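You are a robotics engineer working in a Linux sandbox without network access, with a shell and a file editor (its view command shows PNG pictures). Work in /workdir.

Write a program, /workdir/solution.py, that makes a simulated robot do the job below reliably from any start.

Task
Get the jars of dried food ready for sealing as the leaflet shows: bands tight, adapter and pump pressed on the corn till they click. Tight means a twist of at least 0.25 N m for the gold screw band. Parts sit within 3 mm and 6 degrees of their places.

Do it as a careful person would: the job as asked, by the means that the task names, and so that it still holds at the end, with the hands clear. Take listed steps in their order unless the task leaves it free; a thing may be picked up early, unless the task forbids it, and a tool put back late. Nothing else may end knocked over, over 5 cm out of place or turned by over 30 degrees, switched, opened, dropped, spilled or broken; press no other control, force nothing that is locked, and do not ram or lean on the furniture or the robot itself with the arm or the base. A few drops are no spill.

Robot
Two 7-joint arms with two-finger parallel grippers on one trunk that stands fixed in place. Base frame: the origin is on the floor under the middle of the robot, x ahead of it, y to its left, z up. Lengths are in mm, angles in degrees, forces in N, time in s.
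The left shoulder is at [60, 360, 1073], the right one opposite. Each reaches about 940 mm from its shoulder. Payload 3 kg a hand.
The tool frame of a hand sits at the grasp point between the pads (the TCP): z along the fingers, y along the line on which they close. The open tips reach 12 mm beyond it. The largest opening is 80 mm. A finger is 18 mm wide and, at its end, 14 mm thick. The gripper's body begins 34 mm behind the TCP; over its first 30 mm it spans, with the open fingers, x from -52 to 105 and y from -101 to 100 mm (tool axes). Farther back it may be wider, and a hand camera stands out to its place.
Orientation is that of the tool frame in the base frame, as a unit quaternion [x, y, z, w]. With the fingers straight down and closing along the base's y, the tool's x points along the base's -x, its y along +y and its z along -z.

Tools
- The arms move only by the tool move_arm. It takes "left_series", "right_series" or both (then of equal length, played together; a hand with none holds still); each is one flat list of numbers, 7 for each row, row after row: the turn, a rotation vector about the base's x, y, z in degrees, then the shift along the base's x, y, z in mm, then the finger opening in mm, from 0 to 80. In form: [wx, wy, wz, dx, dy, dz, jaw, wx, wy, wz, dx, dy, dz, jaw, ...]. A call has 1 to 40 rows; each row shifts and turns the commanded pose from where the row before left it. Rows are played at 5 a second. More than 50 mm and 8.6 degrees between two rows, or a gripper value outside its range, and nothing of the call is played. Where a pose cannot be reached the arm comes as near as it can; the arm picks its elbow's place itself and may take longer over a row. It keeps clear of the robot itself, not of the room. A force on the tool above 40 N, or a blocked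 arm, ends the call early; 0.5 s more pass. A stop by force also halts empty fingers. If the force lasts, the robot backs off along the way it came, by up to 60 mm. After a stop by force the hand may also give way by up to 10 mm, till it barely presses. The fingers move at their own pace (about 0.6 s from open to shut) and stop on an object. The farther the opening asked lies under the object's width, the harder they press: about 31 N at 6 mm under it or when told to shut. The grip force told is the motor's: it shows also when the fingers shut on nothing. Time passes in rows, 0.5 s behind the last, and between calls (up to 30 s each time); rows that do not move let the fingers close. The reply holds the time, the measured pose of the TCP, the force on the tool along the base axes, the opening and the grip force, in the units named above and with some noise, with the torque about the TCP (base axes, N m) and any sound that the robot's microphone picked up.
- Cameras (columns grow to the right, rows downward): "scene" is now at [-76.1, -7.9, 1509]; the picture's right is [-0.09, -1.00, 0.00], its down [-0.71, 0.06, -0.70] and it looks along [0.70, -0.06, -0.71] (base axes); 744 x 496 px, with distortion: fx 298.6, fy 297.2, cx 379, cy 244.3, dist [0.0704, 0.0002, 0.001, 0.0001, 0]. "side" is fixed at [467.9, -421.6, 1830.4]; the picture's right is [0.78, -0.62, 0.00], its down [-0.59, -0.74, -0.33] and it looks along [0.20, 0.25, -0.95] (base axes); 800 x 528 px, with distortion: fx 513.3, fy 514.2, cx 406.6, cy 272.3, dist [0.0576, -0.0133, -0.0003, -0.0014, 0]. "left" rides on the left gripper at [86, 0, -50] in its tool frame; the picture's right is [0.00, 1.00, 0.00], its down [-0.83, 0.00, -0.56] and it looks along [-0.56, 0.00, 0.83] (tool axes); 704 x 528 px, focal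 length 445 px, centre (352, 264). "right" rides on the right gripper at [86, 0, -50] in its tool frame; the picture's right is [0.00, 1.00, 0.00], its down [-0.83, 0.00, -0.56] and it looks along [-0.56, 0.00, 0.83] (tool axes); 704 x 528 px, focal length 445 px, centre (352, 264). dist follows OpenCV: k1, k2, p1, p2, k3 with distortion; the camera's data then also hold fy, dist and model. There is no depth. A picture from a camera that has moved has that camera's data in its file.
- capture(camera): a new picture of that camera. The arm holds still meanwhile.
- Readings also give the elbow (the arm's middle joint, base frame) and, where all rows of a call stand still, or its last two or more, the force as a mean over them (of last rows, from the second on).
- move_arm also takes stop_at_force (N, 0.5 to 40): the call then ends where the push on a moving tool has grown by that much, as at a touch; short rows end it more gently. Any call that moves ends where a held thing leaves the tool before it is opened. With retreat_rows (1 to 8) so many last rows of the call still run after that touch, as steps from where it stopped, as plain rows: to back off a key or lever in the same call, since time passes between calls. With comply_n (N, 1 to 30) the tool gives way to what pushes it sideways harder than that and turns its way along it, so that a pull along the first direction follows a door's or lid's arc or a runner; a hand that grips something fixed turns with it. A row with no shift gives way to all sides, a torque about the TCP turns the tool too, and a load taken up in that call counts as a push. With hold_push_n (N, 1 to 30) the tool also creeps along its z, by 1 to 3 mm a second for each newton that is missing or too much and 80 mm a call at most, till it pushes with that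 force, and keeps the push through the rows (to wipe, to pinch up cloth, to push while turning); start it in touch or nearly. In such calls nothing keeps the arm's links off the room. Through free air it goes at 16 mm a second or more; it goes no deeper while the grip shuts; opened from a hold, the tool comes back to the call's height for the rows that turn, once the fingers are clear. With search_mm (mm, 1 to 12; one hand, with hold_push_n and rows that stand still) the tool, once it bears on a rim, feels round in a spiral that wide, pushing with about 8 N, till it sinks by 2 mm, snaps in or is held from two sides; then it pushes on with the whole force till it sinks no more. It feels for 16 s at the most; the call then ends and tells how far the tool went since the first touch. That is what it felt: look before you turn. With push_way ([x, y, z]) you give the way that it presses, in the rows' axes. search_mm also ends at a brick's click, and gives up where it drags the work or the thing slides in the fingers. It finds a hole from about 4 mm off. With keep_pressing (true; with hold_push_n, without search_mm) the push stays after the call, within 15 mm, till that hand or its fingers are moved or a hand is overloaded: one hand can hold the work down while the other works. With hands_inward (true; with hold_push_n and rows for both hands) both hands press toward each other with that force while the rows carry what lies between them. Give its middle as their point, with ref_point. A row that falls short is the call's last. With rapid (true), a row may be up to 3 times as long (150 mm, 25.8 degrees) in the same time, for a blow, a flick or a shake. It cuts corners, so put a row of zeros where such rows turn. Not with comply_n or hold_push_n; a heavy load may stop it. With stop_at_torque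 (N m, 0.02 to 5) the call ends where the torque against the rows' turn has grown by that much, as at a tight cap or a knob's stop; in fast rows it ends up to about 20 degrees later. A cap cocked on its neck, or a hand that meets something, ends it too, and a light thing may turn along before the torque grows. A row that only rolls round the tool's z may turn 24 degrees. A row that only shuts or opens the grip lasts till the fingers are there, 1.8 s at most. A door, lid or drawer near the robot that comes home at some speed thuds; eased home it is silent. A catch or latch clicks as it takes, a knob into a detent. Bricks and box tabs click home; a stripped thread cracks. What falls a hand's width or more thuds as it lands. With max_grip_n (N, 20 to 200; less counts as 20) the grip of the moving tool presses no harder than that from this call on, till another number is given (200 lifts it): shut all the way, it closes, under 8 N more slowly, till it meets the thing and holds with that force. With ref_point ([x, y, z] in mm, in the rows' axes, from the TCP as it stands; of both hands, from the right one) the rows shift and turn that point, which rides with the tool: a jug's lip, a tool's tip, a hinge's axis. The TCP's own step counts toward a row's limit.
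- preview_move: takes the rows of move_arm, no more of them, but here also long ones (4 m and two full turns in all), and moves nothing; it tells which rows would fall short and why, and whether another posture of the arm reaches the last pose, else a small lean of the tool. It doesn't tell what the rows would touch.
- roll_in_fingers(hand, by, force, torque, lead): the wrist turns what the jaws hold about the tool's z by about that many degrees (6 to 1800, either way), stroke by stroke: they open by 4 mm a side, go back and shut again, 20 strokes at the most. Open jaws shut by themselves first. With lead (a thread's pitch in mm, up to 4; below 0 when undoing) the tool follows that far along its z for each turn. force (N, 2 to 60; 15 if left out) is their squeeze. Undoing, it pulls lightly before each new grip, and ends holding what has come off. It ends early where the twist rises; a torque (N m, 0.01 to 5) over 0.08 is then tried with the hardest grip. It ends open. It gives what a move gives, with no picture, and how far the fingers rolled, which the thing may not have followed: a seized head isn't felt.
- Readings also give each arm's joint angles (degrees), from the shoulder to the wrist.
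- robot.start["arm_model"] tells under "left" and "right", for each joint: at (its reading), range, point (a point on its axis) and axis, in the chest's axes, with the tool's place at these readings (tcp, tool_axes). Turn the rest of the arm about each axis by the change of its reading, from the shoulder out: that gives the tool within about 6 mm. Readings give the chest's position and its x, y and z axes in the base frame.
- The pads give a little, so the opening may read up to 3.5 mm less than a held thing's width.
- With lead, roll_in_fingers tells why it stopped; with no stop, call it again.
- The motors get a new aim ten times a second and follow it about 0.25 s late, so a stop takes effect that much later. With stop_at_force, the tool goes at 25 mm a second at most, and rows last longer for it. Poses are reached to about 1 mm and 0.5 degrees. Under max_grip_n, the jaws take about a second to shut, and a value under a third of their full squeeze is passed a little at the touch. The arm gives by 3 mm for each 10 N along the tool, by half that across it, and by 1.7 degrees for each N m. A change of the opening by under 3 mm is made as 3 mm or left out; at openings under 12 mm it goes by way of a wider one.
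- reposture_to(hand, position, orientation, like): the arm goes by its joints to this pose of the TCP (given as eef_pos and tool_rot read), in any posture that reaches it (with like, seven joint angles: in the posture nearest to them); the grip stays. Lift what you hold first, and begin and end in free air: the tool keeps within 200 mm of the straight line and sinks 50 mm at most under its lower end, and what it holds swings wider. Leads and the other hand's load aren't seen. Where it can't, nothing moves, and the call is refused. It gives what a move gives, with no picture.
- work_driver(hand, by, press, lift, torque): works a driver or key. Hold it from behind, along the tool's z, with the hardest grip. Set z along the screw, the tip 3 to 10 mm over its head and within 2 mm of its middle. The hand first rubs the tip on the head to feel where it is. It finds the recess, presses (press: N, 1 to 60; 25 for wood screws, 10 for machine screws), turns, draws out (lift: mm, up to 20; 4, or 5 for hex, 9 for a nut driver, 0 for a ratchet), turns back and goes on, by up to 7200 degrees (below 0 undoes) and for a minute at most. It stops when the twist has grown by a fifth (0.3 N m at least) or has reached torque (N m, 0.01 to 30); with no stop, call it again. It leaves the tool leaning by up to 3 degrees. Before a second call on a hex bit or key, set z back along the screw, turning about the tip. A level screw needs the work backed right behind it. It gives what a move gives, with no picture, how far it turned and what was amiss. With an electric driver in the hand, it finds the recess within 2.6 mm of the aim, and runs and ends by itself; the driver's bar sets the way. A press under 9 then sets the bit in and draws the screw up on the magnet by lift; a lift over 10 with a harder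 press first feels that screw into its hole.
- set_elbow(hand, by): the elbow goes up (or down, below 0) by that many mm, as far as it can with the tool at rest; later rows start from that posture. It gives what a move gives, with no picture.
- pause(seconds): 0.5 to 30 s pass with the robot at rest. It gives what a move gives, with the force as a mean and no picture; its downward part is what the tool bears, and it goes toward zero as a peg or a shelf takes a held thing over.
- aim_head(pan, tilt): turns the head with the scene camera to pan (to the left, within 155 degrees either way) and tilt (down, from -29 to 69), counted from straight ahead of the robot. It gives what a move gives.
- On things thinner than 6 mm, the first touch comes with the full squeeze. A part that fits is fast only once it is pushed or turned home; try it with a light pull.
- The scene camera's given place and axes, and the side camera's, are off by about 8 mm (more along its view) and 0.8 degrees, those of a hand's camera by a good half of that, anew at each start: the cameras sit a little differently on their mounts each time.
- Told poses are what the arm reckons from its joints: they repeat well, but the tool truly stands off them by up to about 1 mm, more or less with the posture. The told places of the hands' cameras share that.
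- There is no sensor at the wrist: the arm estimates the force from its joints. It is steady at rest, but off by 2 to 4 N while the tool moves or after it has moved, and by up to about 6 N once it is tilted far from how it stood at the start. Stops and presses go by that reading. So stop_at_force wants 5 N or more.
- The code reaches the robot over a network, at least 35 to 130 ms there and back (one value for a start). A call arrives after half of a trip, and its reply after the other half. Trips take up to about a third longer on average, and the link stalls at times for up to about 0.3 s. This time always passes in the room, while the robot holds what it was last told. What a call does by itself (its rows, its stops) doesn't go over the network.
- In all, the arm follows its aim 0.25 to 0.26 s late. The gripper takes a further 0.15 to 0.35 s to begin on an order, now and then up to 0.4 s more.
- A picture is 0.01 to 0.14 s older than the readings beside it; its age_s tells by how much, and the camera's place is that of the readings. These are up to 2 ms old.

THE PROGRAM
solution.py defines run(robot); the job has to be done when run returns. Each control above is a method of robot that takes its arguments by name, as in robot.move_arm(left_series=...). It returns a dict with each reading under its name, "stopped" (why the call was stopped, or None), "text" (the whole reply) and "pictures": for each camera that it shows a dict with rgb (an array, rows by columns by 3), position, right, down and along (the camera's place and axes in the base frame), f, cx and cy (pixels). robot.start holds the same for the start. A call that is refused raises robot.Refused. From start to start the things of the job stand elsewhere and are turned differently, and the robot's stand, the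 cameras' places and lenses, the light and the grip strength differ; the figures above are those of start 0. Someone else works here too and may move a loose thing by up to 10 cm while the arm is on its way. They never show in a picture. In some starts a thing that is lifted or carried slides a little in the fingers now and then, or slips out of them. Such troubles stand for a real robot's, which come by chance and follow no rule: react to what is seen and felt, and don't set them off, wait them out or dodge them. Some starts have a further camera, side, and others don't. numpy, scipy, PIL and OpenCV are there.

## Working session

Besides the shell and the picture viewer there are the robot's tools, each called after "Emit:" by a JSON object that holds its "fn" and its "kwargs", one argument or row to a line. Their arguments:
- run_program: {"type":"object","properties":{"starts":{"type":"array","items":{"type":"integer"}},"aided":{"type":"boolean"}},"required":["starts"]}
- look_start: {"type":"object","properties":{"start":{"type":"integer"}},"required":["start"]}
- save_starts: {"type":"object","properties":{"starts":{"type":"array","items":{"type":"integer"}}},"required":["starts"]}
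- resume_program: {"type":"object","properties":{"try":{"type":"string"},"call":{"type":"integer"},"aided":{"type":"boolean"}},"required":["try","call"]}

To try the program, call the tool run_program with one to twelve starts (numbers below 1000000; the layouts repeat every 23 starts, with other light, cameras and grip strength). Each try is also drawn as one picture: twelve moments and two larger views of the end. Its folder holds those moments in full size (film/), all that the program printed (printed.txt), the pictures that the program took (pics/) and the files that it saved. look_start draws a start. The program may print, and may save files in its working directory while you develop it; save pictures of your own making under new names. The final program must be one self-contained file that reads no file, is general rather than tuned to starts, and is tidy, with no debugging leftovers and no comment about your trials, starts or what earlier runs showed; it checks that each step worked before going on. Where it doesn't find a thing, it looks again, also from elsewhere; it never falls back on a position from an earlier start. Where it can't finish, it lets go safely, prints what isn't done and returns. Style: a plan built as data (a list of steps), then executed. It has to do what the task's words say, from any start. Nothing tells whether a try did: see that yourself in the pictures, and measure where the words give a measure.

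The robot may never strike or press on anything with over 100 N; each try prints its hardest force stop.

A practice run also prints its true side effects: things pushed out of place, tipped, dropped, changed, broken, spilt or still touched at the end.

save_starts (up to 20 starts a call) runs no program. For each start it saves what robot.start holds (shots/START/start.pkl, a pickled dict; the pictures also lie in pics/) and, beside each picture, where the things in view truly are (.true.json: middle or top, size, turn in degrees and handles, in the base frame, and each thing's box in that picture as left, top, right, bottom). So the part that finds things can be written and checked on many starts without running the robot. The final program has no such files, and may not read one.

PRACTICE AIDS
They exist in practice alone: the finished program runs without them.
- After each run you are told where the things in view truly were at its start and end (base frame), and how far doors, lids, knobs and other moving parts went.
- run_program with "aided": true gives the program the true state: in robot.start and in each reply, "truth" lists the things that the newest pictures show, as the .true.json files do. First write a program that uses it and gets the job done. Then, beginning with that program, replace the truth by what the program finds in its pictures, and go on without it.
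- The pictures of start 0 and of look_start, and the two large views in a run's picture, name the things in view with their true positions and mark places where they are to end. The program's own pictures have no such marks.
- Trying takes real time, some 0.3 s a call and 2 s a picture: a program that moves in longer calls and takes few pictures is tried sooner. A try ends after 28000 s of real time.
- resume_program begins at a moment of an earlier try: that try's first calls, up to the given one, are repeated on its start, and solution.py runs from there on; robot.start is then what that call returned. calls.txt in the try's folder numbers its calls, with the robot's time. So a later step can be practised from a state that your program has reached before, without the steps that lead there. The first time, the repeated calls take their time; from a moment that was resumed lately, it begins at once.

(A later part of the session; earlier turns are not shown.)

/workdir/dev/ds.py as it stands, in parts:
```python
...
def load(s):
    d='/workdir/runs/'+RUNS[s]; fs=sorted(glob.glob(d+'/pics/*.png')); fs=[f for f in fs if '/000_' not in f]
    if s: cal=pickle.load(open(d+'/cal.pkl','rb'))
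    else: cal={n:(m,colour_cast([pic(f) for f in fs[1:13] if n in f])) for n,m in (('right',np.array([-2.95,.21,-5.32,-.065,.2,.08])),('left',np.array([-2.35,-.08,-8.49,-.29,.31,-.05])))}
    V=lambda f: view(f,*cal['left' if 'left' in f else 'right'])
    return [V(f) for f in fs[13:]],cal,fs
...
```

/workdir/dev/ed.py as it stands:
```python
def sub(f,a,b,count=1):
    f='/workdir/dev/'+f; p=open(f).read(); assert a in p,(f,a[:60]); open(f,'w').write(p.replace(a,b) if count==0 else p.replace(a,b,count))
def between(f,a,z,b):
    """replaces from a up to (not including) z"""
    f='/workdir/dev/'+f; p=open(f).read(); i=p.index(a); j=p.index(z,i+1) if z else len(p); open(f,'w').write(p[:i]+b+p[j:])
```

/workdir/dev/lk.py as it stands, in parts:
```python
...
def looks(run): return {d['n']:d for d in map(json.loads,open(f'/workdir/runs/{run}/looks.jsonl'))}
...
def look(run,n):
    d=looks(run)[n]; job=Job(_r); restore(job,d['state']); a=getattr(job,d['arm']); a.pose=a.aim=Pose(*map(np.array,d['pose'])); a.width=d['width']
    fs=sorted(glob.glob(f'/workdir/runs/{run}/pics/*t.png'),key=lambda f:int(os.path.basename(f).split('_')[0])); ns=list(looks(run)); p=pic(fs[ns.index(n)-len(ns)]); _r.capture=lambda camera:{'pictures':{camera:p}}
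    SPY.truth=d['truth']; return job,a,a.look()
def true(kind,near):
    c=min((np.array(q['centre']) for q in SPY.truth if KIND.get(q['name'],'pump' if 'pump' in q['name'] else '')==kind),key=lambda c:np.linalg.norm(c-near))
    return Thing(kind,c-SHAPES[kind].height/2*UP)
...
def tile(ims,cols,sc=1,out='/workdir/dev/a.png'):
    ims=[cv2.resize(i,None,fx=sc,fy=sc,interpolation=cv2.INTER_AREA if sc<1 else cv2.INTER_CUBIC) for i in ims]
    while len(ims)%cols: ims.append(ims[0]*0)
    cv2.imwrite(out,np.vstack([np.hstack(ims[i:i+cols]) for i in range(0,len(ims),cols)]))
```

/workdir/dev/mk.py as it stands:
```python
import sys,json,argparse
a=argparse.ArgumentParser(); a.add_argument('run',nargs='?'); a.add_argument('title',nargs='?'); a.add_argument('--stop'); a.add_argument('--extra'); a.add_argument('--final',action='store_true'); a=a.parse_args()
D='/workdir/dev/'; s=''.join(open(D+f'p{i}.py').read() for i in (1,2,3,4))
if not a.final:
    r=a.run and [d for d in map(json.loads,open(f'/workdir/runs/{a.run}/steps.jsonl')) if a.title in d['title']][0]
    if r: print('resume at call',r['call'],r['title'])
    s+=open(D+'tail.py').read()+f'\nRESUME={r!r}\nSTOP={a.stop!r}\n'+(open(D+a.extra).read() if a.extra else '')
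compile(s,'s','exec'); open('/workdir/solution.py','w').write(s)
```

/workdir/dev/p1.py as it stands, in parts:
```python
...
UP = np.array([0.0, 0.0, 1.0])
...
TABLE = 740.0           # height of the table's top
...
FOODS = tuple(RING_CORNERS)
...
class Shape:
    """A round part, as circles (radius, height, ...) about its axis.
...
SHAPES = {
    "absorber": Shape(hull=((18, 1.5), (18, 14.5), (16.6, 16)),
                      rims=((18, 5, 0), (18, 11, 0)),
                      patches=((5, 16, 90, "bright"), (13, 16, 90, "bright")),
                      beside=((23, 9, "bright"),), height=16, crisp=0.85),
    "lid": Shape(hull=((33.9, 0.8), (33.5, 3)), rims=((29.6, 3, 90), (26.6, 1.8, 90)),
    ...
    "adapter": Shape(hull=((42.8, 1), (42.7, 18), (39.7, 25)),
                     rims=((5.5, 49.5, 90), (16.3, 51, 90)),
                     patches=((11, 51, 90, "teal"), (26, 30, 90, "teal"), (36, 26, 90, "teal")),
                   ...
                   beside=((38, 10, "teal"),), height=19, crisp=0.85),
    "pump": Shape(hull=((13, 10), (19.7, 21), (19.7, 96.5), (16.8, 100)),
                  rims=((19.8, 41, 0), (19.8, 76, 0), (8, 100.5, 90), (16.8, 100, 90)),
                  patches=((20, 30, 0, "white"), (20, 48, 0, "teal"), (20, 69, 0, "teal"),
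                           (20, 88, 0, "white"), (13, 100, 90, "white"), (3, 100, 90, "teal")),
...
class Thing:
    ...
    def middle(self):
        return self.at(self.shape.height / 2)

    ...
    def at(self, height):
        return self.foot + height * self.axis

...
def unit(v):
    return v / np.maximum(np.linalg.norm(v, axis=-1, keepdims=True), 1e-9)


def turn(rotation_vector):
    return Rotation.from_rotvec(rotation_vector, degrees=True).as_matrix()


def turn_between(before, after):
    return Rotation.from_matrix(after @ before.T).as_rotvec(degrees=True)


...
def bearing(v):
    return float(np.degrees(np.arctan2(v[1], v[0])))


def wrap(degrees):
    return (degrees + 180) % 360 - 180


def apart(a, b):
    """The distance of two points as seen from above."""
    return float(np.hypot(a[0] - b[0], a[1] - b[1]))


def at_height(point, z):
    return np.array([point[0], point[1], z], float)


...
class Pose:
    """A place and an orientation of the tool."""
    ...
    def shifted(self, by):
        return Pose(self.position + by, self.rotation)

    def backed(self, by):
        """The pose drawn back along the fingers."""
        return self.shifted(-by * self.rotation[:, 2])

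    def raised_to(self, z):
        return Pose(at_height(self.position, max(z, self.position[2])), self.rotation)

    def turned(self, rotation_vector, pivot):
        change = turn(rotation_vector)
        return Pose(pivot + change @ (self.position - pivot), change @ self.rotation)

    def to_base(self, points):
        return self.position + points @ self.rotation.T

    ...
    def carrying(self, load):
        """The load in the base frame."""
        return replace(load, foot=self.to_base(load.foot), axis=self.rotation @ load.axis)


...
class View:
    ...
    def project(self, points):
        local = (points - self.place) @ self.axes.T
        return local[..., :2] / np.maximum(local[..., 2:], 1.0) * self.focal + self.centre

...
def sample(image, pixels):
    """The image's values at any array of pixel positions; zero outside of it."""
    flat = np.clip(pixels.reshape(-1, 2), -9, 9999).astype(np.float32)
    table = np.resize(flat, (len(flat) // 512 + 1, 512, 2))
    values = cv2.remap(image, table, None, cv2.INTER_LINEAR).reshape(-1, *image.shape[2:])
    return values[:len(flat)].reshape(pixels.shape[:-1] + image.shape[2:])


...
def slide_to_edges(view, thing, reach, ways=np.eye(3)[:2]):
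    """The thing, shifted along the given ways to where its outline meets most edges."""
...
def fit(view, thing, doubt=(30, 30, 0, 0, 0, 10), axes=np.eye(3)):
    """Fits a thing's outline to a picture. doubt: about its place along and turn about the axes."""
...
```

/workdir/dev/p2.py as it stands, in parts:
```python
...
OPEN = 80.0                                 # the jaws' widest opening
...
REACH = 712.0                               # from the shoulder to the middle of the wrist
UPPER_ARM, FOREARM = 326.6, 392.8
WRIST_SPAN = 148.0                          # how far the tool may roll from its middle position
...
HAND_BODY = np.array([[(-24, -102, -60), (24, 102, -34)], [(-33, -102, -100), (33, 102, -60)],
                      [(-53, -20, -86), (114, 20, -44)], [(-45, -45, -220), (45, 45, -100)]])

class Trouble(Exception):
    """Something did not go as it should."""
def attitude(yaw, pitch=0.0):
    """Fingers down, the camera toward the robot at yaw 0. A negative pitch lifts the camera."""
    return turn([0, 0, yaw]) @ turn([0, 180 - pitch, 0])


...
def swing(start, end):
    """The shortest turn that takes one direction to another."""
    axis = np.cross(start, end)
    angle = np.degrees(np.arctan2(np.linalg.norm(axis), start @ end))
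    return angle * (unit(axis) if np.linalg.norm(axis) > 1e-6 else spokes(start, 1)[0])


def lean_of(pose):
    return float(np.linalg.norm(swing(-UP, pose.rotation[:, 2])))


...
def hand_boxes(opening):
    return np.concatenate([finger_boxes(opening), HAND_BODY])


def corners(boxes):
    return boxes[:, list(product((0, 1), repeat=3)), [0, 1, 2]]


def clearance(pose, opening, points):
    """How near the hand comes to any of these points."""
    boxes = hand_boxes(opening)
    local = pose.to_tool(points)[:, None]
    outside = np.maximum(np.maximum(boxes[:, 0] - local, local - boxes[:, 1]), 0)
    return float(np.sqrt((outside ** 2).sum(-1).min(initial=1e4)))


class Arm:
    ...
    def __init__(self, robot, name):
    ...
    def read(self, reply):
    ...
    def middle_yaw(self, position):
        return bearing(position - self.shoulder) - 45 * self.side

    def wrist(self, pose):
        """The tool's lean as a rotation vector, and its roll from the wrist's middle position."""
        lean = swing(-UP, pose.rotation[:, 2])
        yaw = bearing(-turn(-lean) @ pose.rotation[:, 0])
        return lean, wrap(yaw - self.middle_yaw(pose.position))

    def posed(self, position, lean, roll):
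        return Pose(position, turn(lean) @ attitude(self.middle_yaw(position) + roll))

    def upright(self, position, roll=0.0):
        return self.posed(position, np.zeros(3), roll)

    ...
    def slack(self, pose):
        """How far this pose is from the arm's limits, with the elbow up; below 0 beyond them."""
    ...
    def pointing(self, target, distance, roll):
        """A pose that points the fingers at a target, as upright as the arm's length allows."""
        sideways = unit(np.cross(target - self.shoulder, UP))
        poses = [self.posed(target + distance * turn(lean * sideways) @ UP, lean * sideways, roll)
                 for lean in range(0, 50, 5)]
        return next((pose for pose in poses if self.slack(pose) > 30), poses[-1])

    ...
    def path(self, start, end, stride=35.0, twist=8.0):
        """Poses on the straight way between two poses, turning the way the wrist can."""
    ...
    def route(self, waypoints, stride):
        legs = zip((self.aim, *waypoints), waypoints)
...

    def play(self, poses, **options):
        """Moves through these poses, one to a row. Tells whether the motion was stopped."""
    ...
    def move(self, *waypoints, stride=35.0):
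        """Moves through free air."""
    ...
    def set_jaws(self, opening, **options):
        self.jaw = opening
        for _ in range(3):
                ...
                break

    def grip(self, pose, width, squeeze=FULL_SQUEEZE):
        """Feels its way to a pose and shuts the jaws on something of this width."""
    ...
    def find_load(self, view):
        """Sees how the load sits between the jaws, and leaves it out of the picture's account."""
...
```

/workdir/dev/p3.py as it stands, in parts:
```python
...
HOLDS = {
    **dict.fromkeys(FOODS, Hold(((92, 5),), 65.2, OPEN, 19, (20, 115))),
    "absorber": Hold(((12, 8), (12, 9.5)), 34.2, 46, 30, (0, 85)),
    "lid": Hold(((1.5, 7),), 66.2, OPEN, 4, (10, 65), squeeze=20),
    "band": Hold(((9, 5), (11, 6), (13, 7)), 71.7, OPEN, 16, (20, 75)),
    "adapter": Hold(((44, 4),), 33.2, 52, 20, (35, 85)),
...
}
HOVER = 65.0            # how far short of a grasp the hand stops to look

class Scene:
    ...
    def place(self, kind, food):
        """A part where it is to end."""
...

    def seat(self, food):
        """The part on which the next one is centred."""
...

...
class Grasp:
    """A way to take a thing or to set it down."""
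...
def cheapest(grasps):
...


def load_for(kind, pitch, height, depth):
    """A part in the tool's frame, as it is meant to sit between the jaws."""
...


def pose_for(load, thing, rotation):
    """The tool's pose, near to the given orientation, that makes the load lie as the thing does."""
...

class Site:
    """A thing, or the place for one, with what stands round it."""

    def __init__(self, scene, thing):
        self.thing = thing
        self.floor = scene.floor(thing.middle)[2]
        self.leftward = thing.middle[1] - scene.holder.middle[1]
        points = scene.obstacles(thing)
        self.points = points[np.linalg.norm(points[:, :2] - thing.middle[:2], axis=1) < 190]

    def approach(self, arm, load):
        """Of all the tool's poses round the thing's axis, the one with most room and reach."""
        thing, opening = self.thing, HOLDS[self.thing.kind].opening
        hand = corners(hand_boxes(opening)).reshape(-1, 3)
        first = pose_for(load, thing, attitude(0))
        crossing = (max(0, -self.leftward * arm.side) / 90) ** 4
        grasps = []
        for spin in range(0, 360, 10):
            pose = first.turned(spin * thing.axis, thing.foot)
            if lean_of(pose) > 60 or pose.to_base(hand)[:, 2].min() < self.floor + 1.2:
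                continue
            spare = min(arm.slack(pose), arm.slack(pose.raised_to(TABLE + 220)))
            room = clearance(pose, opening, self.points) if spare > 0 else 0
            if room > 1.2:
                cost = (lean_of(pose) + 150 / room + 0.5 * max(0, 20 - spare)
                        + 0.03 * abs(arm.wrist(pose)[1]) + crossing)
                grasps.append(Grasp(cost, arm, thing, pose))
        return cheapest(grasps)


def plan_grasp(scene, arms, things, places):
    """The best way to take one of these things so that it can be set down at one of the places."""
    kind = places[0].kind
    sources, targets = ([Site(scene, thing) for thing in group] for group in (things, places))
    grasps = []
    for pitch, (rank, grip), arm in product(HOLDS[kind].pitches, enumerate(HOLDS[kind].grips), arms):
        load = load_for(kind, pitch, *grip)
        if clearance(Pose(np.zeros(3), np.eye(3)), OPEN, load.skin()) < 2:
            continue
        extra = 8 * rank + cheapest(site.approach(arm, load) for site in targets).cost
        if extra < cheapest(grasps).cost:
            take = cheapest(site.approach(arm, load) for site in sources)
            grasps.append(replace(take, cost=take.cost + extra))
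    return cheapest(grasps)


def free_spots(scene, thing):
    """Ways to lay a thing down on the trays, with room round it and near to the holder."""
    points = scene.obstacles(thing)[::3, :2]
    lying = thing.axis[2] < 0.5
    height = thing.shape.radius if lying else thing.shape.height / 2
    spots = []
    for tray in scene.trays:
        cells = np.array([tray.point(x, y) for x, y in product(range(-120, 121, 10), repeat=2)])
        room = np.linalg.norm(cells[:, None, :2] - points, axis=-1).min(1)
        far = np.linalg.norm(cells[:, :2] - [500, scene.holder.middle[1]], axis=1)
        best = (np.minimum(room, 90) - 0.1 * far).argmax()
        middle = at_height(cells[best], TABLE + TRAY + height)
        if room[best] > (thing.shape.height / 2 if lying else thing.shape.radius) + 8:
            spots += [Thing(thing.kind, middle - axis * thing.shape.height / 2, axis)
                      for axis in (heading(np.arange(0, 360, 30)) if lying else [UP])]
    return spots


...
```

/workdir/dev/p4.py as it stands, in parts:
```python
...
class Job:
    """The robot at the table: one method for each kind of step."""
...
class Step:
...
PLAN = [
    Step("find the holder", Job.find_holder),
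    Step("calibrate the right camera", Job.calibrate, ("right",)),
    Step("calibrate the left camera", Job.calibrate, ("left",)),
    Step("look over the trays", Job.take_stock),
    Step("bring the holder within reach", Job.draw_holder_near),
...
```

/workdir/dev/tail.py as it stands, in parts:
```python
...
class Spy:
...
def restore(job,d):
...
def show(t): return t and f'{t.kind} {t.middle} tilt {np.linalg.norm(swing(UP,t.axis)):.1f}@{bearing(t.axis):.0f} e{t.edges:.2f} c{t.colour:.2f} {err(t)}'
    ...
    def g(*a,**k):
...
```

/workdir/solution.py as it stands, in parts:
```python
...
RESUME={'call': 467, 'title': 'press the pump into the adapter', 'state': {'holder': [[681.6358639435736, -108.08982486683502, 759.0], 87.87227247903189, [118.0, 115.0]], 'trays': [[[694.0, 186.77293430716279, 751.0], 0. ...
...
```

View /workdir/dev/a.png

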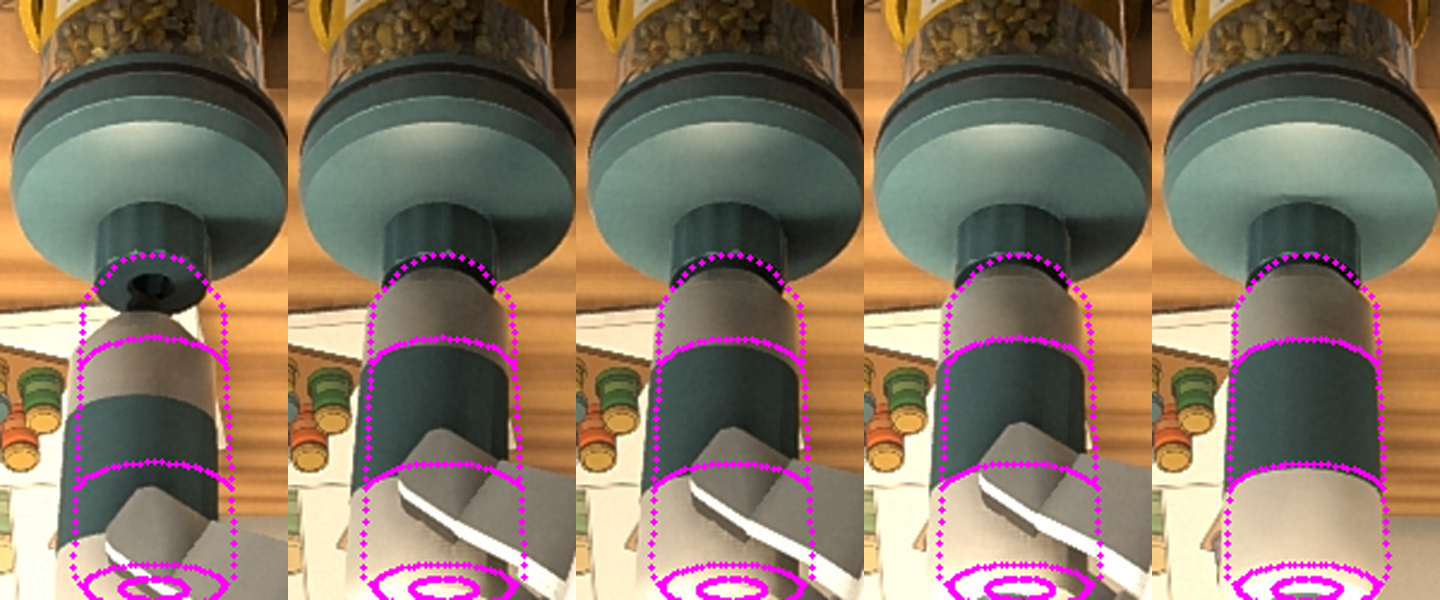

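```bash
cd /workdir/dev; python - <<'E'
exec(open('lk.py').read())
import glob
for f in glob.glob('/workdir/shots/*/pics/*.true.json')+glob.glob('/workdir/shots/*/*.true.json'):
    d=json.load(open(f)); d=d if isinstance(d,list) else d.get('things',[])
    p=[q for q in d if 'pump' in q['name']]
    if p: print(f,p); break
for r in sorted(glob.glob('/workdir/runs/*/looks.jsonl')):
    p=[q for l in open(r) for q in json.loads(l)['truth'] if 'pump' in q['name'] or 'adapter' in q['name']]
    if p: print(r[14:26],{q['name']:q.get('size') for q in p})
ims=[]
for n,foot in ((493,[735.8,-167.3,880.2]),(494,[735.8,-167.3,880.2])):
    job,arm,v=look('025_start0',n); foot=np.array(foot); print(arm.name,arm.mount)
    d=unit(at_height(v.place-foot,0)); s=np.cross(UP,d); D=apart(v.place,foot)
    rs=np.arange(-26,26,.1); hs=np.arange(106,0,-.1)
    R,H=np.meshgrid(rs,hs); P=foot+H[...,None]*UP+(R*np.sqrt(1-(R/D)**2))[...,None]*s+(R*R/D)[...,None]*d
    im=sample(v.lab,v.project(P)); g=np.linalg.norm(np.gradient(cv2.GaussianBlur(im,(0,0),2),axis=1),axis=-1)
    for h in (30,50,60,70,85):
        row=g[abs(hs-h)<4].mean(0); print(h,[round(rs[m][row[m].argmax()],2) for m in (abs(rs+20)<3,abs(rs-20)<3)],end=' ')
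    col=sample(v.lab,v.project(foot+hs[:,None]*UP+20.2*d)); gg=np.linalg.norm(np.gradient(cv2.GaussianBlur(col,(1,0),0,sigmaY=3),axis=0),axis=-1)
    print('band',[round(hs[abs(hs-h)<4][gg[abs(hs-h)<4].argmax()],1) for h in (41,76)])
    im=sample(v.rgb,v.project(P))[:,:,::-1].copy()
    for h in range(0,106,10): im[int((106-h)*10)-1,::4]=(255,0,255)
    for r in (-20,-10,0,10,20): im[::4,int((r+26)*10)]=(255,0,255)
    ims.append(im)
tile(ims,2,.8)
E
```

```text
023_start22/ {'teal jar adapter': [85.0, 85.0, 50.0]}
right [-3.  -0.2 -5.3  0.   0.2  0.1]
30 [np.float64(-18.6), np.float64(20.5)] 50 [np.float64(-19.2), np.float64(21.1)] 60 [np.float64(-19.3), np.float64(20.9)] 70 [np.float64(-19.2), np.float64(21.1)] 85 [np.float64(-19.0), np.float64(21.1)] band [np.float64(41.8), np.float64(77.2)]
left [-2.1 -0.1 -8.5 -0.3  0.4 -0.1]
30 [np.float64(-20.2), np.float64(19.7)] 50 [np.float64(-20.3), np.float64(20.1)] 60 [np.float64(-20.3), np.float64(20.1)] 70 [np.float64(-20.2), np.float64(20.2)] 85 [np.float64(-20.1), np.float64(20.2)] band [np.float64(40.2), np.float64(76.1)]
```

View /workdir/dev/a.png

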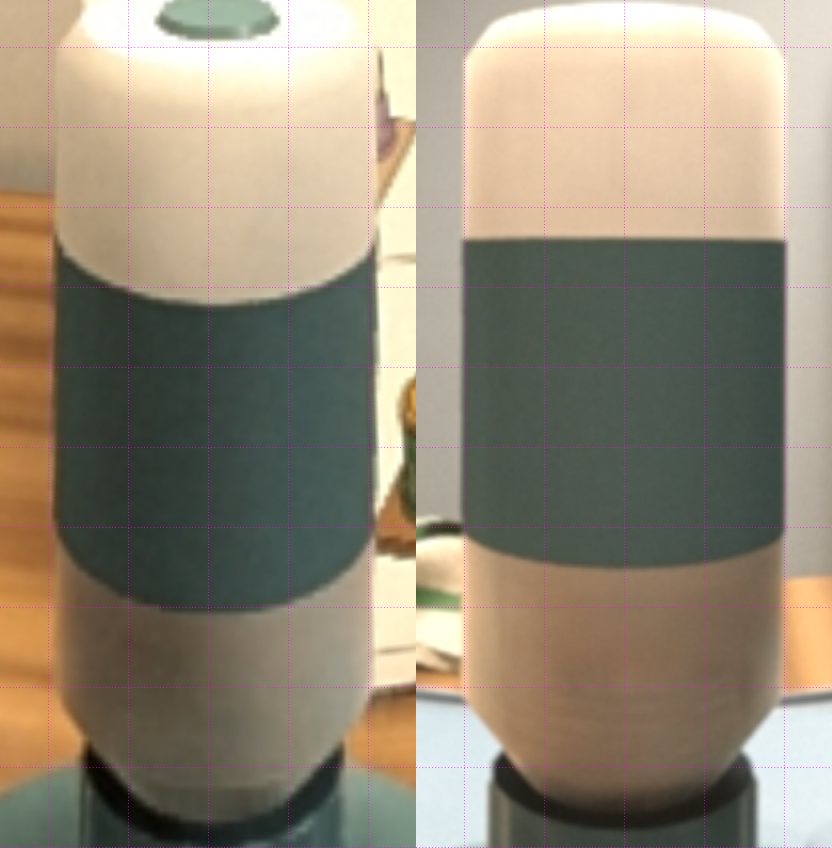

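```bash
cd /workdir/dev; cat > ty.py <<'E'
import json,sys,numpy as np
for run in sys.argv[1:]:
    last={}; out={}
    for d in map(json.loads,open(f'/workdir/runs/{run}/looks.jsonl')):
        for j in d['truth']:
            for a in d['truth']:
                if 'dried' in j['name'] and 'band' in a['name'] and np.linalg.norm(np.array(a['centre'])-j['centre']-[0,0,46])<6:
                    k=j['name'][13:]; o=(int(j['yaw']),int((a['yaw']-j['yaw'])%360))
                    if last.get(k)!=o: out.setdefault(k,[]).append(f"{d['n']}:{o[0]}/{o[1]}")
                    last[k]=o
    for k,v in out.items(): print(run,k,' '.join(v))
E
python ty.py 024_start0 024_start1 020_start5 020_start7
python - <<'E'
from ed import *
between('p1.py','    "pump": Shape(','                  patches=((20, 30','''    "pump": Shape(hull=((11, 10), (20, 22), (20.2, 41), (20.2, 76.5), (20, 97), (17, 100)),
                  rims=((20.2, 41, 0), (20.2, 76.5, 0), (8, 100.5, 90), (17, 100, 90)),
''')
exec(open('lk.py').read())
job,arm,v=look('025_start0',490); p=fit(v,slide_to_edges(v,job.scene.place('pump','corn'),4),(9,9,9,5,5,0)); print(show(p),p.foot)
job,arm,v=look('025_start0',494); p=fit(v,slide_to_edges(v,job.scene.place('pump','corn'),4),(9,9,9,5,5,0)); print(show(p),p.foot)
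for run,n in (('025_start0',475),('025_start0',479),('024_start0',475)):
  job,arm,v=look(run,n); arm.find_load(v); t=arm.pose.carrying(arm.load); print(show(t),t.foot)
  for r,rh,hh in ((16.3,5.5,49.5),(16,5.5,49.5),(15.7,5.3,49.5)):
    SHAPES['adapter']=replace(SHAPES['adapter'],rims=((rh,hh,90),(r,51,90)))
    a=fit(v,slide_to_edges(v,job.scene.seat('corn'),5),(30,30,9,0,0,0)); print('  ',r,a.at(51),round(a.edges,2))
E
```

```text
024_start0 peas 272:155/95 281:153/217 290:92/180 299:-5/180 311:-11/179
024_start0 carrots 323:-88/5 332:-91/128 341:-165/103 350:97/103 360:-1/102 391:119/103 400:22/103 412:14/103
024_start0 beets 424:-72/320 433:-73/80 442:-147/55 454:-146/55
024_start1 peas 237:-117/132 246:-121/256 255:163/229 264:62/229 274:-37/228 308:83/229 317:-19/229 326:-120/228 336:139/229 368:-98/228 377:161/229 388:144/228
020_start5 peas 257:-99/348 265:-99/108 273:-100/85
020_start5 carrots 286:-80/341 294:-83/104 302:-84/66
020_start5 beets 339:-100/341 347:-100/222 355:-100/102 363:-102/66
020_start7 peas 282:26/244 290:21/9 298:14/342
020_start7 carrots 311:-57/327 319:-58/90 327:-58/52
020_start7 beets 340:-87/357 348:-89/118 356:-90/83
pump [ 735.9 -167.4  929.9] tilt 0.8@-109 e1.09 c0.57  [ 736.1 -166.7  879.9]
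pump [ 736.  -166.2  929.8] tilt 0.4@141 e1.16 c0.54  [ 736.2 -166.4  879.8]
pump [ 737.8 -170.5  951.2] tilt 1.3@71 e1.15 c0.60  [ 737.5 -171.6  901.2]
   16.3 [ 735.6 -167.3  890.1] 0.87
   16 [ 735.6 -165.5  891. ] 0.83
   15.7 [ 735.6 -163.6  892. ] 0.84
pump [ 735.8 -169.   946.2] tilt 0.3@101 e1.18 c0.52  [ 735.8 -169.3  896.2]
   16.3 [ 735.5 -167.6  890.1] 0.76
   16 [ 735.5 -165.9  890.9] 0.74
   15.7 [ 735.4 -163.7  891.9] 0.74
pump [ 736.2 -168.2  950.3] tilt 2.1@-77 e0.79 c0.51  [ 735.8 -166.4  900.3]
   16.3 [ 735.6 -167.5  889.9] 0.87
   16 [ 735.6 -165.8  890.8] 0.86
   15.7 [ 735.5 -163.8  891.8] 0.84
```

```bash
cd /workdir/dev; python - <<'E'
from ed import *
sub('p1.py','(16.3, 51, 90)','(16.15, 51, 90)')
E
cat > x3.py <<'E'
ATTEMPTS=1
def exp(job):
    arm=job.right; sc=job.scene; sc.stacks['peas'].append(sc.place('band','peas')); c=sc.seat('peas').at(13)
    def state():
        arm.look(); g=lambda k:min((q for q in SPY.truth if k in q['name']),key=lambda q:apart(q['centre'],c))
        return g('peas')['centre'],g('peas')['yaw'],g('holder')['centre'][:2]
    way=unit(at_height(sc.holder.middle-c,0)); print(state())
    for P,off in ((23,0),(23,3),(23,5),(12,5),(23,7)):
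        for T in (0.3,0.4,0.5,0.6):
            start=arm.upright(c,0); arm.jaw=OPEN; arm.move(start.backed(8)); arm.grip(start,71.7); t0=arm.torque[2]
            rows=[start.shifted(way*off*min(1,i/5)).turned(-4*max(0,i-8)*UP,c+way*off) for i in range(19)]
            give=0.11*P*unit(at_height(c-arm.shoulder,0))
            s=arm.play([p.shifted(-give*min(1,(i+1)/3)) for i,p in enumerate(rows)],hold_push_n=P,push_way=[0,0,-1],stop_at_torque=T)
            print(P,off,T,s,'roll %.0f'%arm.wrist(arm.pose)[1],'dT %.2f'%(arm.torque[2]-t0),'Fl %.0f'%(arm.force@way),'x %.1f'%((arm.pose.position-c)@way),*state())
            arm.play(arm.path(arm.aim,Pose(c,arm.aim.rotation),3)); arm.set_jaws(OPEN); arm.move(arm.aim.backed(8))
            if not s: break
PLAN[:]=[Step(RESUME['title'],exp)]
E
python mk.py 024_start1 'band on the peas' --extra x3.py
```

```text
resume at call 223 screw a band on the peas
```

Emit:
{"fn": "resume_program", "kwargs": {
  "try": "024_start1",
  "call": 255,
  "aided": true
}}

```text
start 1: the program ran to its end; ended at 593 s after 64 calls; force stops 0; side effects: sealing band2 is still touched; picture: runs/026_start1/film.png
truly, at the start (base frame, mm): jar holder middle [738.0, -176.0, 758.0], turned -87.0 degrees; jar of dried corn middle [591.0, 35.0, 793.0], turned -90.0 degrees; oxygen absorber middle [510.0, 96.0, 748.0], turned -87.0 degrees; gold jar lid middle [572.0, -377.0, 758.0], turned -89.0 degrees; jar of dried peas middle [591.0, 135.0, 793.0], turned -90.0 degrees; oxygen absorber middle [633.0, 250.0, 752.0], turned -117.0 degrees; gold jar lid middle [573.0, -477.0, 758.0], turned -89.0 degrees; jar of dried carrots middle [695.0, 35.0, 793.0], turned -90.0 degrees; oxygen absorber middle [749.0,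 207.0, 752.0], turned -87.0 degrees; gold jar lid middle [676.0, -376.0, 758.0], turned -89.0 degrees; jar of dried beets middle [695.0, 135.0, 793.0], turned -90.0 degrees; oxygen absorber middle [830.0, 243.0, 752.0], turned -145.0 degrees; gold jar lid middle [677.0, -476.0, 758.0], turned -89.0 degrees; gold screw band middle [574.0, -577.0, 753.0], turned -89.0 degrees; gold screw band middle [678.0, -576.0, 753.0], turned -89.0 degrees; gold screw band middle [780.0, -527.0, 753.0], turned -7.0 degrees
truly, at the end (base frame, mm): jar holder middle [637.0, -155.0, 758.0], turned -87.0 degrees; jar of dried corn middle [586.0, -215.0, 808.0], turned -36.0 degrees; oxygen absorber middle [694.0, -95.0, 835.0], turned -126.0 degrees; gold jar lid middle [703.0, -209.0, 857.0], turned -90.0 degrees; jar of dried peas middle [581.0, -101.0, 808.0], turned -38.0 degrees; oxygen absorber middle [586.0, -215.0, 835.0], turned -158.0 degrees; gold jar lid middle [586.0, -216.0, 857.0], turned -72.0 degrees; jar of dried carrots middle [693.0, -95.0, 808.0], turned -60.0 degrees; oxygen absorber middle [580.0, -102.0, 835.0], turned -84.0 degrees; gold jar lid middle [694.0, -95.0, 857.0], turned -159.0 degrees; jar of dried beets middle [702.0, -210.0, 808.0], turned 110.0 degrees; oxygen absorber middle [702.0, -210.0, 835.0], turned 135.0 degrees; gold jar lid middle [581.0, -102.0, 857.0], turned 7.0 degrees; gold screw band middle [574.0, -577.0, 753.0], turned -89.0 degrees; gold screw band middle [678.0, -576.0, 753.0], turned -89.0 degrees; gold screw band middle [581.0, -101.0, 852.0], turned -169.0 degrees
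([579.0, -102.0, 808.0], 163.0, [637.0, -155.0])
23 0 0.3 False roll -40 dT 0.22 Fl 1 x 0.8 [579.0, -101.0, 808.0] 124.0 [637.0, -155.0]
23 3 0.3 False roll -39 dT 0.24 Fl -2 x 1.6 [581.0, -101.0, 808.0] 86.0 [637.0, -155.0]
23 5 0.3 False roll -39 dT 0.23 Fl -7 x 0.7 [580.0, -100.0, 808.0] 48.0 [637.0, -155.0]
12 5 0.3 False roll -39 dT 0.38 Fl -6 x 1.5 [581.0, -101.0, 808.0] 9.0 [637.0, -155.0]
23 7 0.3 True roll -3 dT 0.00 Fl -2 x 1.4 [581.0, -101.0, 808.0] 5.0 [637.0, -155.0]
23 7 0.4 True roll -1 dT -0.01 Fl -2 x 1.3 [581.0, -101.0, 808.0] 3.0 [637.0, -155.0]
23 7 0.5 False roll -39 dT 0.39 Fl -8 x 1.6 [581.0, -101.0, 808.0] -37.0 [637.0, -155.0]
```

```bash
cd /workdir/dev; python - <<'E'
from ed import *
sub('p2.py','[(-45, -45, -220), (45, 45, -100)]])','[(-48, -48, -290), (48, 48, -100)]])')
sub('p2.py','def clearance(','''def hand_skin(pose):
    """Points on the open hand, for keeping clear of it."""
    return pose.to_base(np.concatenate([
        list(product(*(np.linspace(a, b, int(b - a) // 14 + 2) for a, b in box.T)))
        for box in hand_boxes(OPEN)]))


def clearance(''')
between('p3.py','    def approach(','def plan_grasp(','''    def approaches(self, arm, load, most_lean=60):
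        """The tool's poses round the thing's axis. The more room and reach, the less they cost."""
        thing, opening = self.thing, HOLDS[self.thing.kind].opening
        hand = corners(hand_boxes(opening)).reshape(-1, 3)
        first = pose_for(load, thing, attitude(0))
        crossing = (max(0, -self.leftward * arm.side) / 90) ** 4
        for spin in range(0, 360, 10):
            pose = first.turned(spin * thing.axis, thing.foot)
            if lean_of(pose) > most_lean or pose.to_base(hand)[:, 2].min() < self.floor + 1.2:
                continue
            spare = min(arm.slack(pose), arm.slack(pose.backed(HOVER).raised_to(TABLE + 220)))
            room = clearance(pose, opening, self.points) if spare > 0 else 0
            if room > 1.2 and clearance(pose.backed(HOVER), opening, self.points) > 5:
                cost = (lean_of(pose) + 150 / room + 0.5 * max(0, 20 - spare)
                        + 0.03 * abs(arm.wrist(pose)[1]) + crossing)
                yield Grasp(cost, arm, thing, pose)

    def approach(self, arm, load):
        return cheapest(self.approaches(arm, load))


''')
sub('p3.py','axis=1) < 190]','axis=1) < reach]')
sub('p3.py','    def __init__(self, scene, thing):\n        self.thing','    def __init__(self, scene, thing, reach=190):\n        self.thing')
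sub('p3.py','def free_spots(','''def plan_tightening(scene, arms, food):
    """A grasp of a jar from the side and one of its band, with the hands clear of each other."""
    jar, band = Site(scene, scene.place(food, food), 400), Site(scene, scene.seat(food))
    holds = [grasp for arm in arms for grasp in jar.approaches(arm, load_for(food, -88, 60, 7), 90)]
    twists = [grasp for arm, pitch in product(arms, range(-30, 50, 10))
              for grasp in band.approaches(arm, load_for("band", pitch, 9, 5))]
    pairs = [(hold, twist) for hold, twist in product(holds, twists) if hold.arm is not twist.arm
             and (twist.pose.rotation[1, 2] - hold.pose.rotation[1, 2]) * hold.arm.side > 0.7]
    for hold, twist in sorted(pairs, key=lambda pair: pair[0].cost + pair[1].cost):
        end = twist.pose.turned(-LAST_STROKE * UP, band.thing.foot)
        points = hand_skin(hold.pose)
        if twist.arm.slack(end) > 0 and all(clearance(pose, OPEN, points) > 12 for pose in (twist.pose, end)):
            return hold, twist
    raise Trouble("there is no room to hold the jar")


def free_spots(''')
sub('p3.py','HOVER = 65.0 ','LAST_STROKE = 25.0      # the most that a band is turned while the other hand holds its jar\nHOVER = 65.0 ')
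E
cat > t19.py <<'E'
exec(open('lk.py').read())
for run in ('024_start0','024_start1','020_start5','020_start7'):
    st=[d for d in map(json.loads,open(f'/workdir/runs/{run}/steps.jsonl')) if 'band' in d['title']][0]['state']
    for f in FOODS:
        job=Job(_r); restore(job,st); sc=job.scene; sc.stacks[f].append(sc.place('band',f)); t=time.time()
        try: h,w=plan_tightening(sc,job.arms,f); print(run[4:],f[:4],h.thing.foot[:2].round(),'H',h.arm.name[0],'%.0f b%.0f sl%.0f r%.0f'%(h.cost,bearing(h.pose.rotation[:,2]),h.arm.slack(h.pose),h.arm.wrist(h.pose)[1]),'T %.0f lean%.0f b%.0f cam%.0f sl%.0f r%.0f'%(w.cost,lean_of(w.pose),bearing(w.pose.rotation[:,2]),bearing(w.pose.rotation[:,0]),w.arm.slack(w.pose),w.arm.wrist(w.pose)[1]),'%.1fs'%(time.time()-t))
        except Trouble as e: print(run,f,sc.seat(f).foot[:2].round(),e)
E
python t19.py
```

```text
024_start0 peas [ 621. -164.] there is no room to hold the jar
024_start0 corn [ 736. -168.] there is no room to hold the jar
024_start0 carrots [627. -48.] there is no room to hold the jar
024_start0 beets [741. -53.] there is no room to hold the jar
024_start1 peas [ 579. -101.] there is no room to hold the jar
024_start1 corn [ 586. -216.] there is no room to hold the jar
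024_start1 carrots [694. -95.] there is no room to hold the jar
024_start1 beets [ 702. -210.] there is no room to hold the jar
020_start5 peas [601.  85.] there is no room to hold the jar
020_start5 corn [587. -30.] there is no room to hold the jar
020_start5 carrots [716.  71.] there is no room to hold the jar
020_start5 beets [703. -43.] there is no room to hold the jar
020_start7 peas [620.  33.] there is no room to hold the jar
020_start7 corn [633. -82.] there is no room to hold the jar
020_start7 carrots [735.  46.] there is no room to hold the jar
020_start7 beets [748. -68.] there is no room to hold the jar
```

```bash
cd /workdir/dev; python - <<'E'
exec(open('lk.py').read())
run='024_start1'; st=[d for d in map(json.loads,open(f'/workdir/runs/{run}/steps.jsonl')) if 'band' in d['title']][0]['state']
job=Job(_r); restore(job,st); sc=job.scene
for f,arm in (('peas',job.left),('carrots',job.left),('corn',job.right),('beets',job.right)):
  s=Site(sc,sc.place(f,f),400)
  for pitch,h in ((-88,60),(-75,60),(55,62)):
    first=pose_for(load_for(f,pitch,h,7),s.thing,attitude(0)); o=[]
    for spin in range(0,360,20):
        p=first.turned(spin*UP,s.thing.foot); b=bearing(p.rotation[:,2])
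        if -130<b*arm.side<30: o.append('%d:%d/%d/%d'%(round(b),arm.slack(p),arm.slack(p.backed(HOVER).raised_to(960)),clearance(p,OPEN,s.points)))
    print(f[:4],pitch,'low %.0f'%p.to_base(corners(hand_boxes(OPEN)))[...,2].min(),*o)
print(_r.start['arm_model']['left'] if 0 else [ (j['range']) for j in _r.start['arm_model']['left']['joints']] if 'joints' in _r.start['arm_model']['left'] else _r.start['arm_model']['left'].keys())
E
```

```text
peas -88 low 768 -120:-4/5/0 -100:-61/-42/0 -80:-121/-104/8 -60:-167/-155/8 -40:-183/-172/9 -20:-162/-148/8 0:-112/-94/9 20:-51/-33/0
peas -75 low 781 -120:15/29/0 -100:-43/-20/0 -80:-101/-79/15 -60:-140/-121/22 -40:-151/-131/22 -20:-135/-117/22 0:-93/-70/8 20:-33/-11/0
peas 55 low 757 0:-55/-30/2 20:-53/-35/0 -120:43/63/0 -100:-9/17/0 -80:-56/-32/6 -60:-77/-62/5 -40:-72/-46/18 -20:-76/-60/24
carr -88 low 768 -120:-28/-13/0 -100:-43/-30/7 -80:-100/-85/0 -60:-146/-136/0 -40:-167/-159/0 -20:-158/-150/0 0:-122/-109/0 20:-67/-52/0
carr -75 low 781 -120:-13/-5/22 -100:-18/-2/22 -80:-74/-57/0 -60:-113/-101/0 -40:-127/-114/0 -20:-122/-110/0 0:-94/-79/0 20:-42/-25/0
carr 55 low 757 0:-42/-25/0 20:-29/-17/0 -120:3/4/5 -100:22/41/14 -80:-25/-6/0 -60:-58/-46/0 -40:-47/-68/0 -20:-63/-58/0
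corn -88 low 768 -20:-126/-103/0 0:-179/-166/1 20:-193/-182/8 40:-158/-140/9 60:-96/-70/8 80:-30/-6/8 100:25/36/0 120:62/56/0
corn -75 low 781 -20:-120/-88/0 0:-166/-137/0 20:-177/-147/22 40:-148/-119/22 60:-91/-57/22 80:-24/6/22 100:34/52/0 120:77/78/0
corn 55 low 757 0:-109/-74/0 20:-113/-70/20 40:-101/-68/18 60:-65/-26/7 80:-10/27/5 100:45/73/0 120:89/103/0 -20:-85/-53/0
beet -88 low 768 -20:-137/-119/0 0:-178/-166/0 20:-185/-173/0 40:-153/-137/0 60:-96/-75/0 80:-33/-16/0 100:16/22/0 120:-4/-14/0
beet -75 low 781 -20:-118/-95/0 0:-153/-131/0 20:-157/-135/0 40:-132/-110/0 60:-81/-55/0 80:-18/4/0 100:36/46/16 120:13/-2/21
beet 55 low 757 0:-84/-64/0 20:-84/-58/0 40:-79/-57/0 60:-44/-15/0 80:8/35/0 100:59/77/6 120:48/26/11 -20:-71/-47/0
dict_keys(['at', 'range', 'point', 'axis', 'slides', 'tcp', 'tool_axes'])
```

```bash
cd /workdir/dev; cat > ik.py <<'E'
exec(open('/workdir/dev/lk.py').read())
def fk(name,q):
    m=_r.start['arm_model'][name]; R=np.eye(3); t=np.zeros(3); P=[]
    for a,p,x,v in zip(m['at'],np.array(m['point']),np.array(m['axis']),q):
        P.append(R@p+t); r=turn(x*(v-a)); t=t+R@(p-r@p); R=R@r
    c=np.array([0,0,1073.]); return Pose(R@np.array(m['tcp'])+t+c,R@np.array(m['tool_axes']).T),np.array(P)+c
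def ik(name,pose,q0,w=1e-3):
    m=_r.start['arm_model'][name]; lo,hi=np.array(m['range']).T; q0=np.clip(q0,lo+2.1,hi-2.1)
    def f(q):
        p,_=fk(name,q); return np.r_[p.position-pose.position,3*turn_between(p.rotation,pose.rotation),w*(q-q0)]
    r=least_squares(f,q0,bounds=(lo+2,hi-2)); return r.x,np.linalg.norm(r.fun[:6])
def follow(arm,q,poses):
    worst=0; ey=0
    for p in poses:
        q,e=ik(arm.name,p,q,.02); worst=max(worst,e); ey=max(ey,fk(arm.name,q)[1][3,1]*arm.side)
    return q,worst,ey
E
python - <<'E'
exec(open('ik.py').read())
m=_r.start['arm_model']['left']; print(m['range'],m['at'],np.array(m['point']).round().tolist())
run='024_start1'; st=[d for d in map(json.loads,open(f'/workdir/runs/{run}/steps.jsonl')) if 'band' in d['title']][0]['state']
job=Job(_r); restore(job,st); sc=job.scene
for f,arm in (('peas',job.left),('carrots',job.left),('corn',job.right),('beets',job.right)):
  home=arm.upright(np.array([530,sc.holder.middle[1]+440*arm.side,1040])); q0,_=ik(arm.name,home,np.array([-bearing(home.position-arm.shoulder),0,0,120,0,60,0.]))
  for pitch,h in ((-88,60),):
    first=pose_for(load_for(f,pitch,h,7),sc.place(f,f),attitude(0))
    for b in (60,90,110):
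        p=first.turned((-b*arm.side-bearing(first.rotation[:,2]))*UP,sc.place(f,f).foot)
        arm.aim=home; q,e,ey=follow(arm,q0,arm.route((p.backed(65).raised_to(960),p.backed(65),p),35))
        print(f[:4],b,q.round(),'err %.1f ey %.0f'%(e,ey),'sl %.0f roll %.0f'%(arm.slack(p),arm.wrist(p)[1]))
E
```

```text
[[-164.0, 164.0], [-99.0, 99.0], [-164.0, 164.0], [6.0, 174.0], [-164.0, 164.0], [-33.0, 179.0], [-209.0, 119.0]] [21.86, -1.36, 6.64, 123.36, 0.16, 58.0, 28.45] [[60.0, 360.0, 0.0], [60.0, 360.0, 0.0], [53.0, 363.0, 316.0], [126.0, 323.0, 318.0], [450.0, 148.0, 184.0], [450.0, 148.0, 184.0], [528.0, 106.0, 77.0]]
peas 60 [ 160.  -97. -125.  100.  -70.  -31. -207.] err 39.2 ey 524 sl -168 roll -154
peas 90 [ 19.  51.   9. 102. 109.  71.  23.] err 0.0 ey 358 sl -92 roll 176
peas 110 [17. 59. 10. 87. 86. 81. 35.] err 0.0 ey 357 sl -31 roll 156
carr 60 [ -10.   97.   54.   76.  -74.  -31. -192.] err 13.5 ey 508 sl -146 roll -160
carr 90 [15. 65. 11. 76. 98. 68. 37.] err 0.0 ey 358 sl -72 roll 170
carr 110 [15. 80. 11. 47. 78. 85. 53.] err 0.0 ey 357 sl -19 roll 150
corn 60 [  9.  38. -13. 133. 119.  90.  12.] err 0.0 ey 397 sl -97 roll -180
corn 90 [  1.  46. -10. 113.  87.  97.  21.] err 0.0 ey 397 sl -0 roll -150
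corn 110 [  1.  54.  -9.  97.  71. 106.  25.] err 0.0 ey 396 sl 47 roll -130
beet 60 [  4.  47.  -6. 111. 119.  81.  22.] err 0.0 ey 396 sl -97 roll -178
beet 90 [-2. 58. -5. 88. 87. 95. 34.] err 0.0 ey 405 sl -6 roll -148
beet 110 [ -4.  72.  -4.  62.  73. 109.  43.] err 0.0 ey 419 sl 27 roll -128
```

```bash
cd /workdir/dev; python - <<'E'
from ed import *
between('p2.py','    def wrist(','    def posed(','''    def posture(self, pose):
        """With the elbow up: the wrist's distance from the shoulder, its bend and its roll."""
        fingers = pose.rotation[:, 2]
        forearm = last_joint = pose.position - 207 * fingers - self.shoulder
        for _ in range(3):
            offset = unit(forearm - (forearm @ fingers) * fingers)
            wrist = last_joint - 88 * offset
            length, ahead = np.linalg.norm(wrist), unit(at_height(wrist, 0))
            cosine = (length ** 2 + FOREARM ** 2 - UPPER_ARM ** 2) / (2 * length * FOREARM)
            dip = 0.21 + np.arccos(min(cosine, 1)) - np.arcsin(wrist[2] / length)
            forearm = np.cos(dip) * ahead - np.sin(dip) * UP
        downward = np.degrees(-fingers @ (np.sin(dip) * ahead + np.cos(dip) * UP))
        sideways = 40 * (fingers[0] * ahead[1] - fingers[1] * ahead[0]) ** 2
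        return length, downward + sideways, wrap(bearing(-offset @ pose.rotation) + 45 * self.side)

    def slack(self, pose):
        """How far this pose is from the arm's limits; below 0 beyond them."""
        length, bend, roll = self.posture(pose)
        return min(REACH - length, 3 * (bend - 8), 2 * (WRIST_SPAN - abs(roll)))

    def wrist(self, pose):
        """The tool's lean as a rotation vector, and its roll from the wrist's middle position."""
        lean = swing(-UP, pose.rotation[:, 2])
        yaw = bearing(-turn(-lean) @ pose.rotation[:, 0])
        roll = self.posture(pose)[2]
        return lean, roll + wrap(yaw - self.middle_yaw(pose.position) - roll)

''')
between('p2.py','''    def slack(self, pose):
        """How far this pose is from the arm's limits, with''','    def pointing(','')
E
sed -i "s/exec(open('lk.py').read())/exec(open('ik.py').read())\ndef chk(g):\n    arm=g.arm; p=g.pose; home=arm.upright(np.array([530,sc.holder.middle[1]+440*arm.side,1040])); q0,_=ik(arm.name,home,np.array([-bearing(home.position-arm.shoulder),0,0,120,0,60,0.])); arm.aim=home; q,e,ey=follow(arm,q0,arm.route((p.backed(65).raised_to(960),p.backed(65),p),35)); return 'e%.0f j5 %d'%(e,q[4])/; s/'%.1fs'%(time.time()-t))/'%.1fs'%(time.time()-t),chk(h),chk(w))/" t19.py; python t19.py
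```

```text
024_start0 peas [ 621. -164.] there is no room to hold the jar
024_start0 corn [ 736. -168.] there is no room to hold the jar
024_start0 carrots [627. -48.] there is no room to hold the jar
024_start0 beets [741. -53.] there is no room to hold the jar
024_start1 peas [ 579. -101.] there is no room to hold the jar
start1 corn [ 586. -216.] H r 120 b60 sl1 r-180 T 94 lean20 b-110 cam70 sl47 r-18 1.3s e0 j5 119 e0 j5 9
024_start1 carrots [694. -95.] there is no room to hold the jar
024_start1 beets [ 702. -210.] there is no room to hold the jar
start5 peas [601.  85.] H l 110 b-80 sl33 r171 T 60 lean20 b110 cam-70 sl93 r26 1.1s e0 j5 103 e0 j5 18
020_start5 corn [587. -30.] there is no room to hold the jar
020_start5 carrots [716.  71.] there is no room to hold the jar
start5 beet [703. -43.] H r 109 b100 sl57 r-151 T 60 lean20 b-70 cam110 sl69 r7 1.0s e0 j5 83 e0 j5 6
020_start7 peas [620.  33.] there is no room to hold the jar
020_start7 corn [633. -82.] there is no room to hold the jar
020_start7 carrots [735.  46.] there is no room to hold the jar
020_start7 beets [748. -68.] there is no room to hold the jar
```

```bash
cd /workdir/dev; python - <<'E'
exec(open('lk.py').read())
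for run in ('024_start0','024_start1','020_start7'):
    st=[d for d in map(json.loads,open(f'/workdir/runs/{run}/steps.jsonl')) if 'band' in d['title']][0]['state']
    for f in FOODS:
        job=Job(_r); restore(job,st); sc=job.scene; sc.stacks[f].append(sc.place('band',f))
        jar,band=Site(sc,sc.place(f,f),400),Site(sc,sc.seat(f)); H,T=job.arms if jar.leftward>0 else job.arms[::-1]; o=[]
        tw=[g for p in range(-30,60,10) for g in band.approaches(T,load_for('band',p,9,5))]
        for pitch,h in ((-88,60),(-80,62),(-70,62),(55,64),(45,64)):
            hs=list(jar.approaches(H,load_for(f,pitch,h,7),90)); best=(0,)
            for g in sorted(hs,key=lambda g:g.cost)[:3]:
                P=hand_skin(g.pose); P=P[np.linalg.norm(P-band.thing.foot,axis=1)<170]
                for w in tw:
                    if lean_of(w.pose)<1 or w.pose.rotation[:2,2]@g.pose.rotation[:2,2]<0: best=max(best,(min(12,int(clearance(w.pose,OPEN,P))),-round(lean_of(w.pose))))
            o.append(f'{pitch}:{len(hs)} {best}')
        print(run[4:],f[:4],H.name[0],len(tw),*o)
E
```

```text
start0 peas r 126 -88:3 (12, -20) -80:3 (3, -30) -70:2 (0, 0) 55:0 (0,) 45:2 (0, 0)
start0 corn r 13 -88:0 (0,) -80:1 (0, -20) -70:3 (0, -20) 55:0 (0,) 45:3 (0, -20)
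start0 carr l 169 -88:1 (10, -20) -80:1 (0, 0) -70:1 (0, 0) 55:0 (0,) 45:1 (0, 0)
start0 beet l 133 -88:0 (0,) -80:1 (1, -20) -70:1 (0, 0) 55:0 (0,) 45:2 (0, 0)
start1 peas l 164 -88:0 (0,) -80:0 (0,) -70:0 (0,) 55:0 (0,) 45:0 (0,)
start1 corn r 120 -88:4 (12, -20) -80:3 (2, -20) -70:3 (0, 0) 55:0 (0,) 45:2 (0, 0)
start1 carr l 167 -88:2 (12, -20) -80:3 (2, -20) -70:3 (0, 0) 55:0 (0,) 45:3 (0, 0)
start1 beet r 14 -88:0 (0,) -80:3 (1, -20) -70:3 (0, -20) 55:0 (0,) 45:4 (0, -20)
start7 peas l 158 -88:1 (7, -20) -80:1 (0, 0) -70:1 (0, 0) 55:0 (0,) 45:0 (0,)
start7 corn r 147 -88:3 (12, -20) -80:2 (1, -20) -70:2 (0, 0) 55:0 (0,) 45:2 (0, 0)
start7 carr l 98 -88:2 (12, -20) -80:2 (1, -20) -70:3 (0, 0) 55:0 (0,) 45:4 (0, 0)
start7 beet r 50 -88:0 (0,) -80:2 (0, -10) -70:2 (0, -10) 55:0 (0,) 45:1 (0, -10)
```

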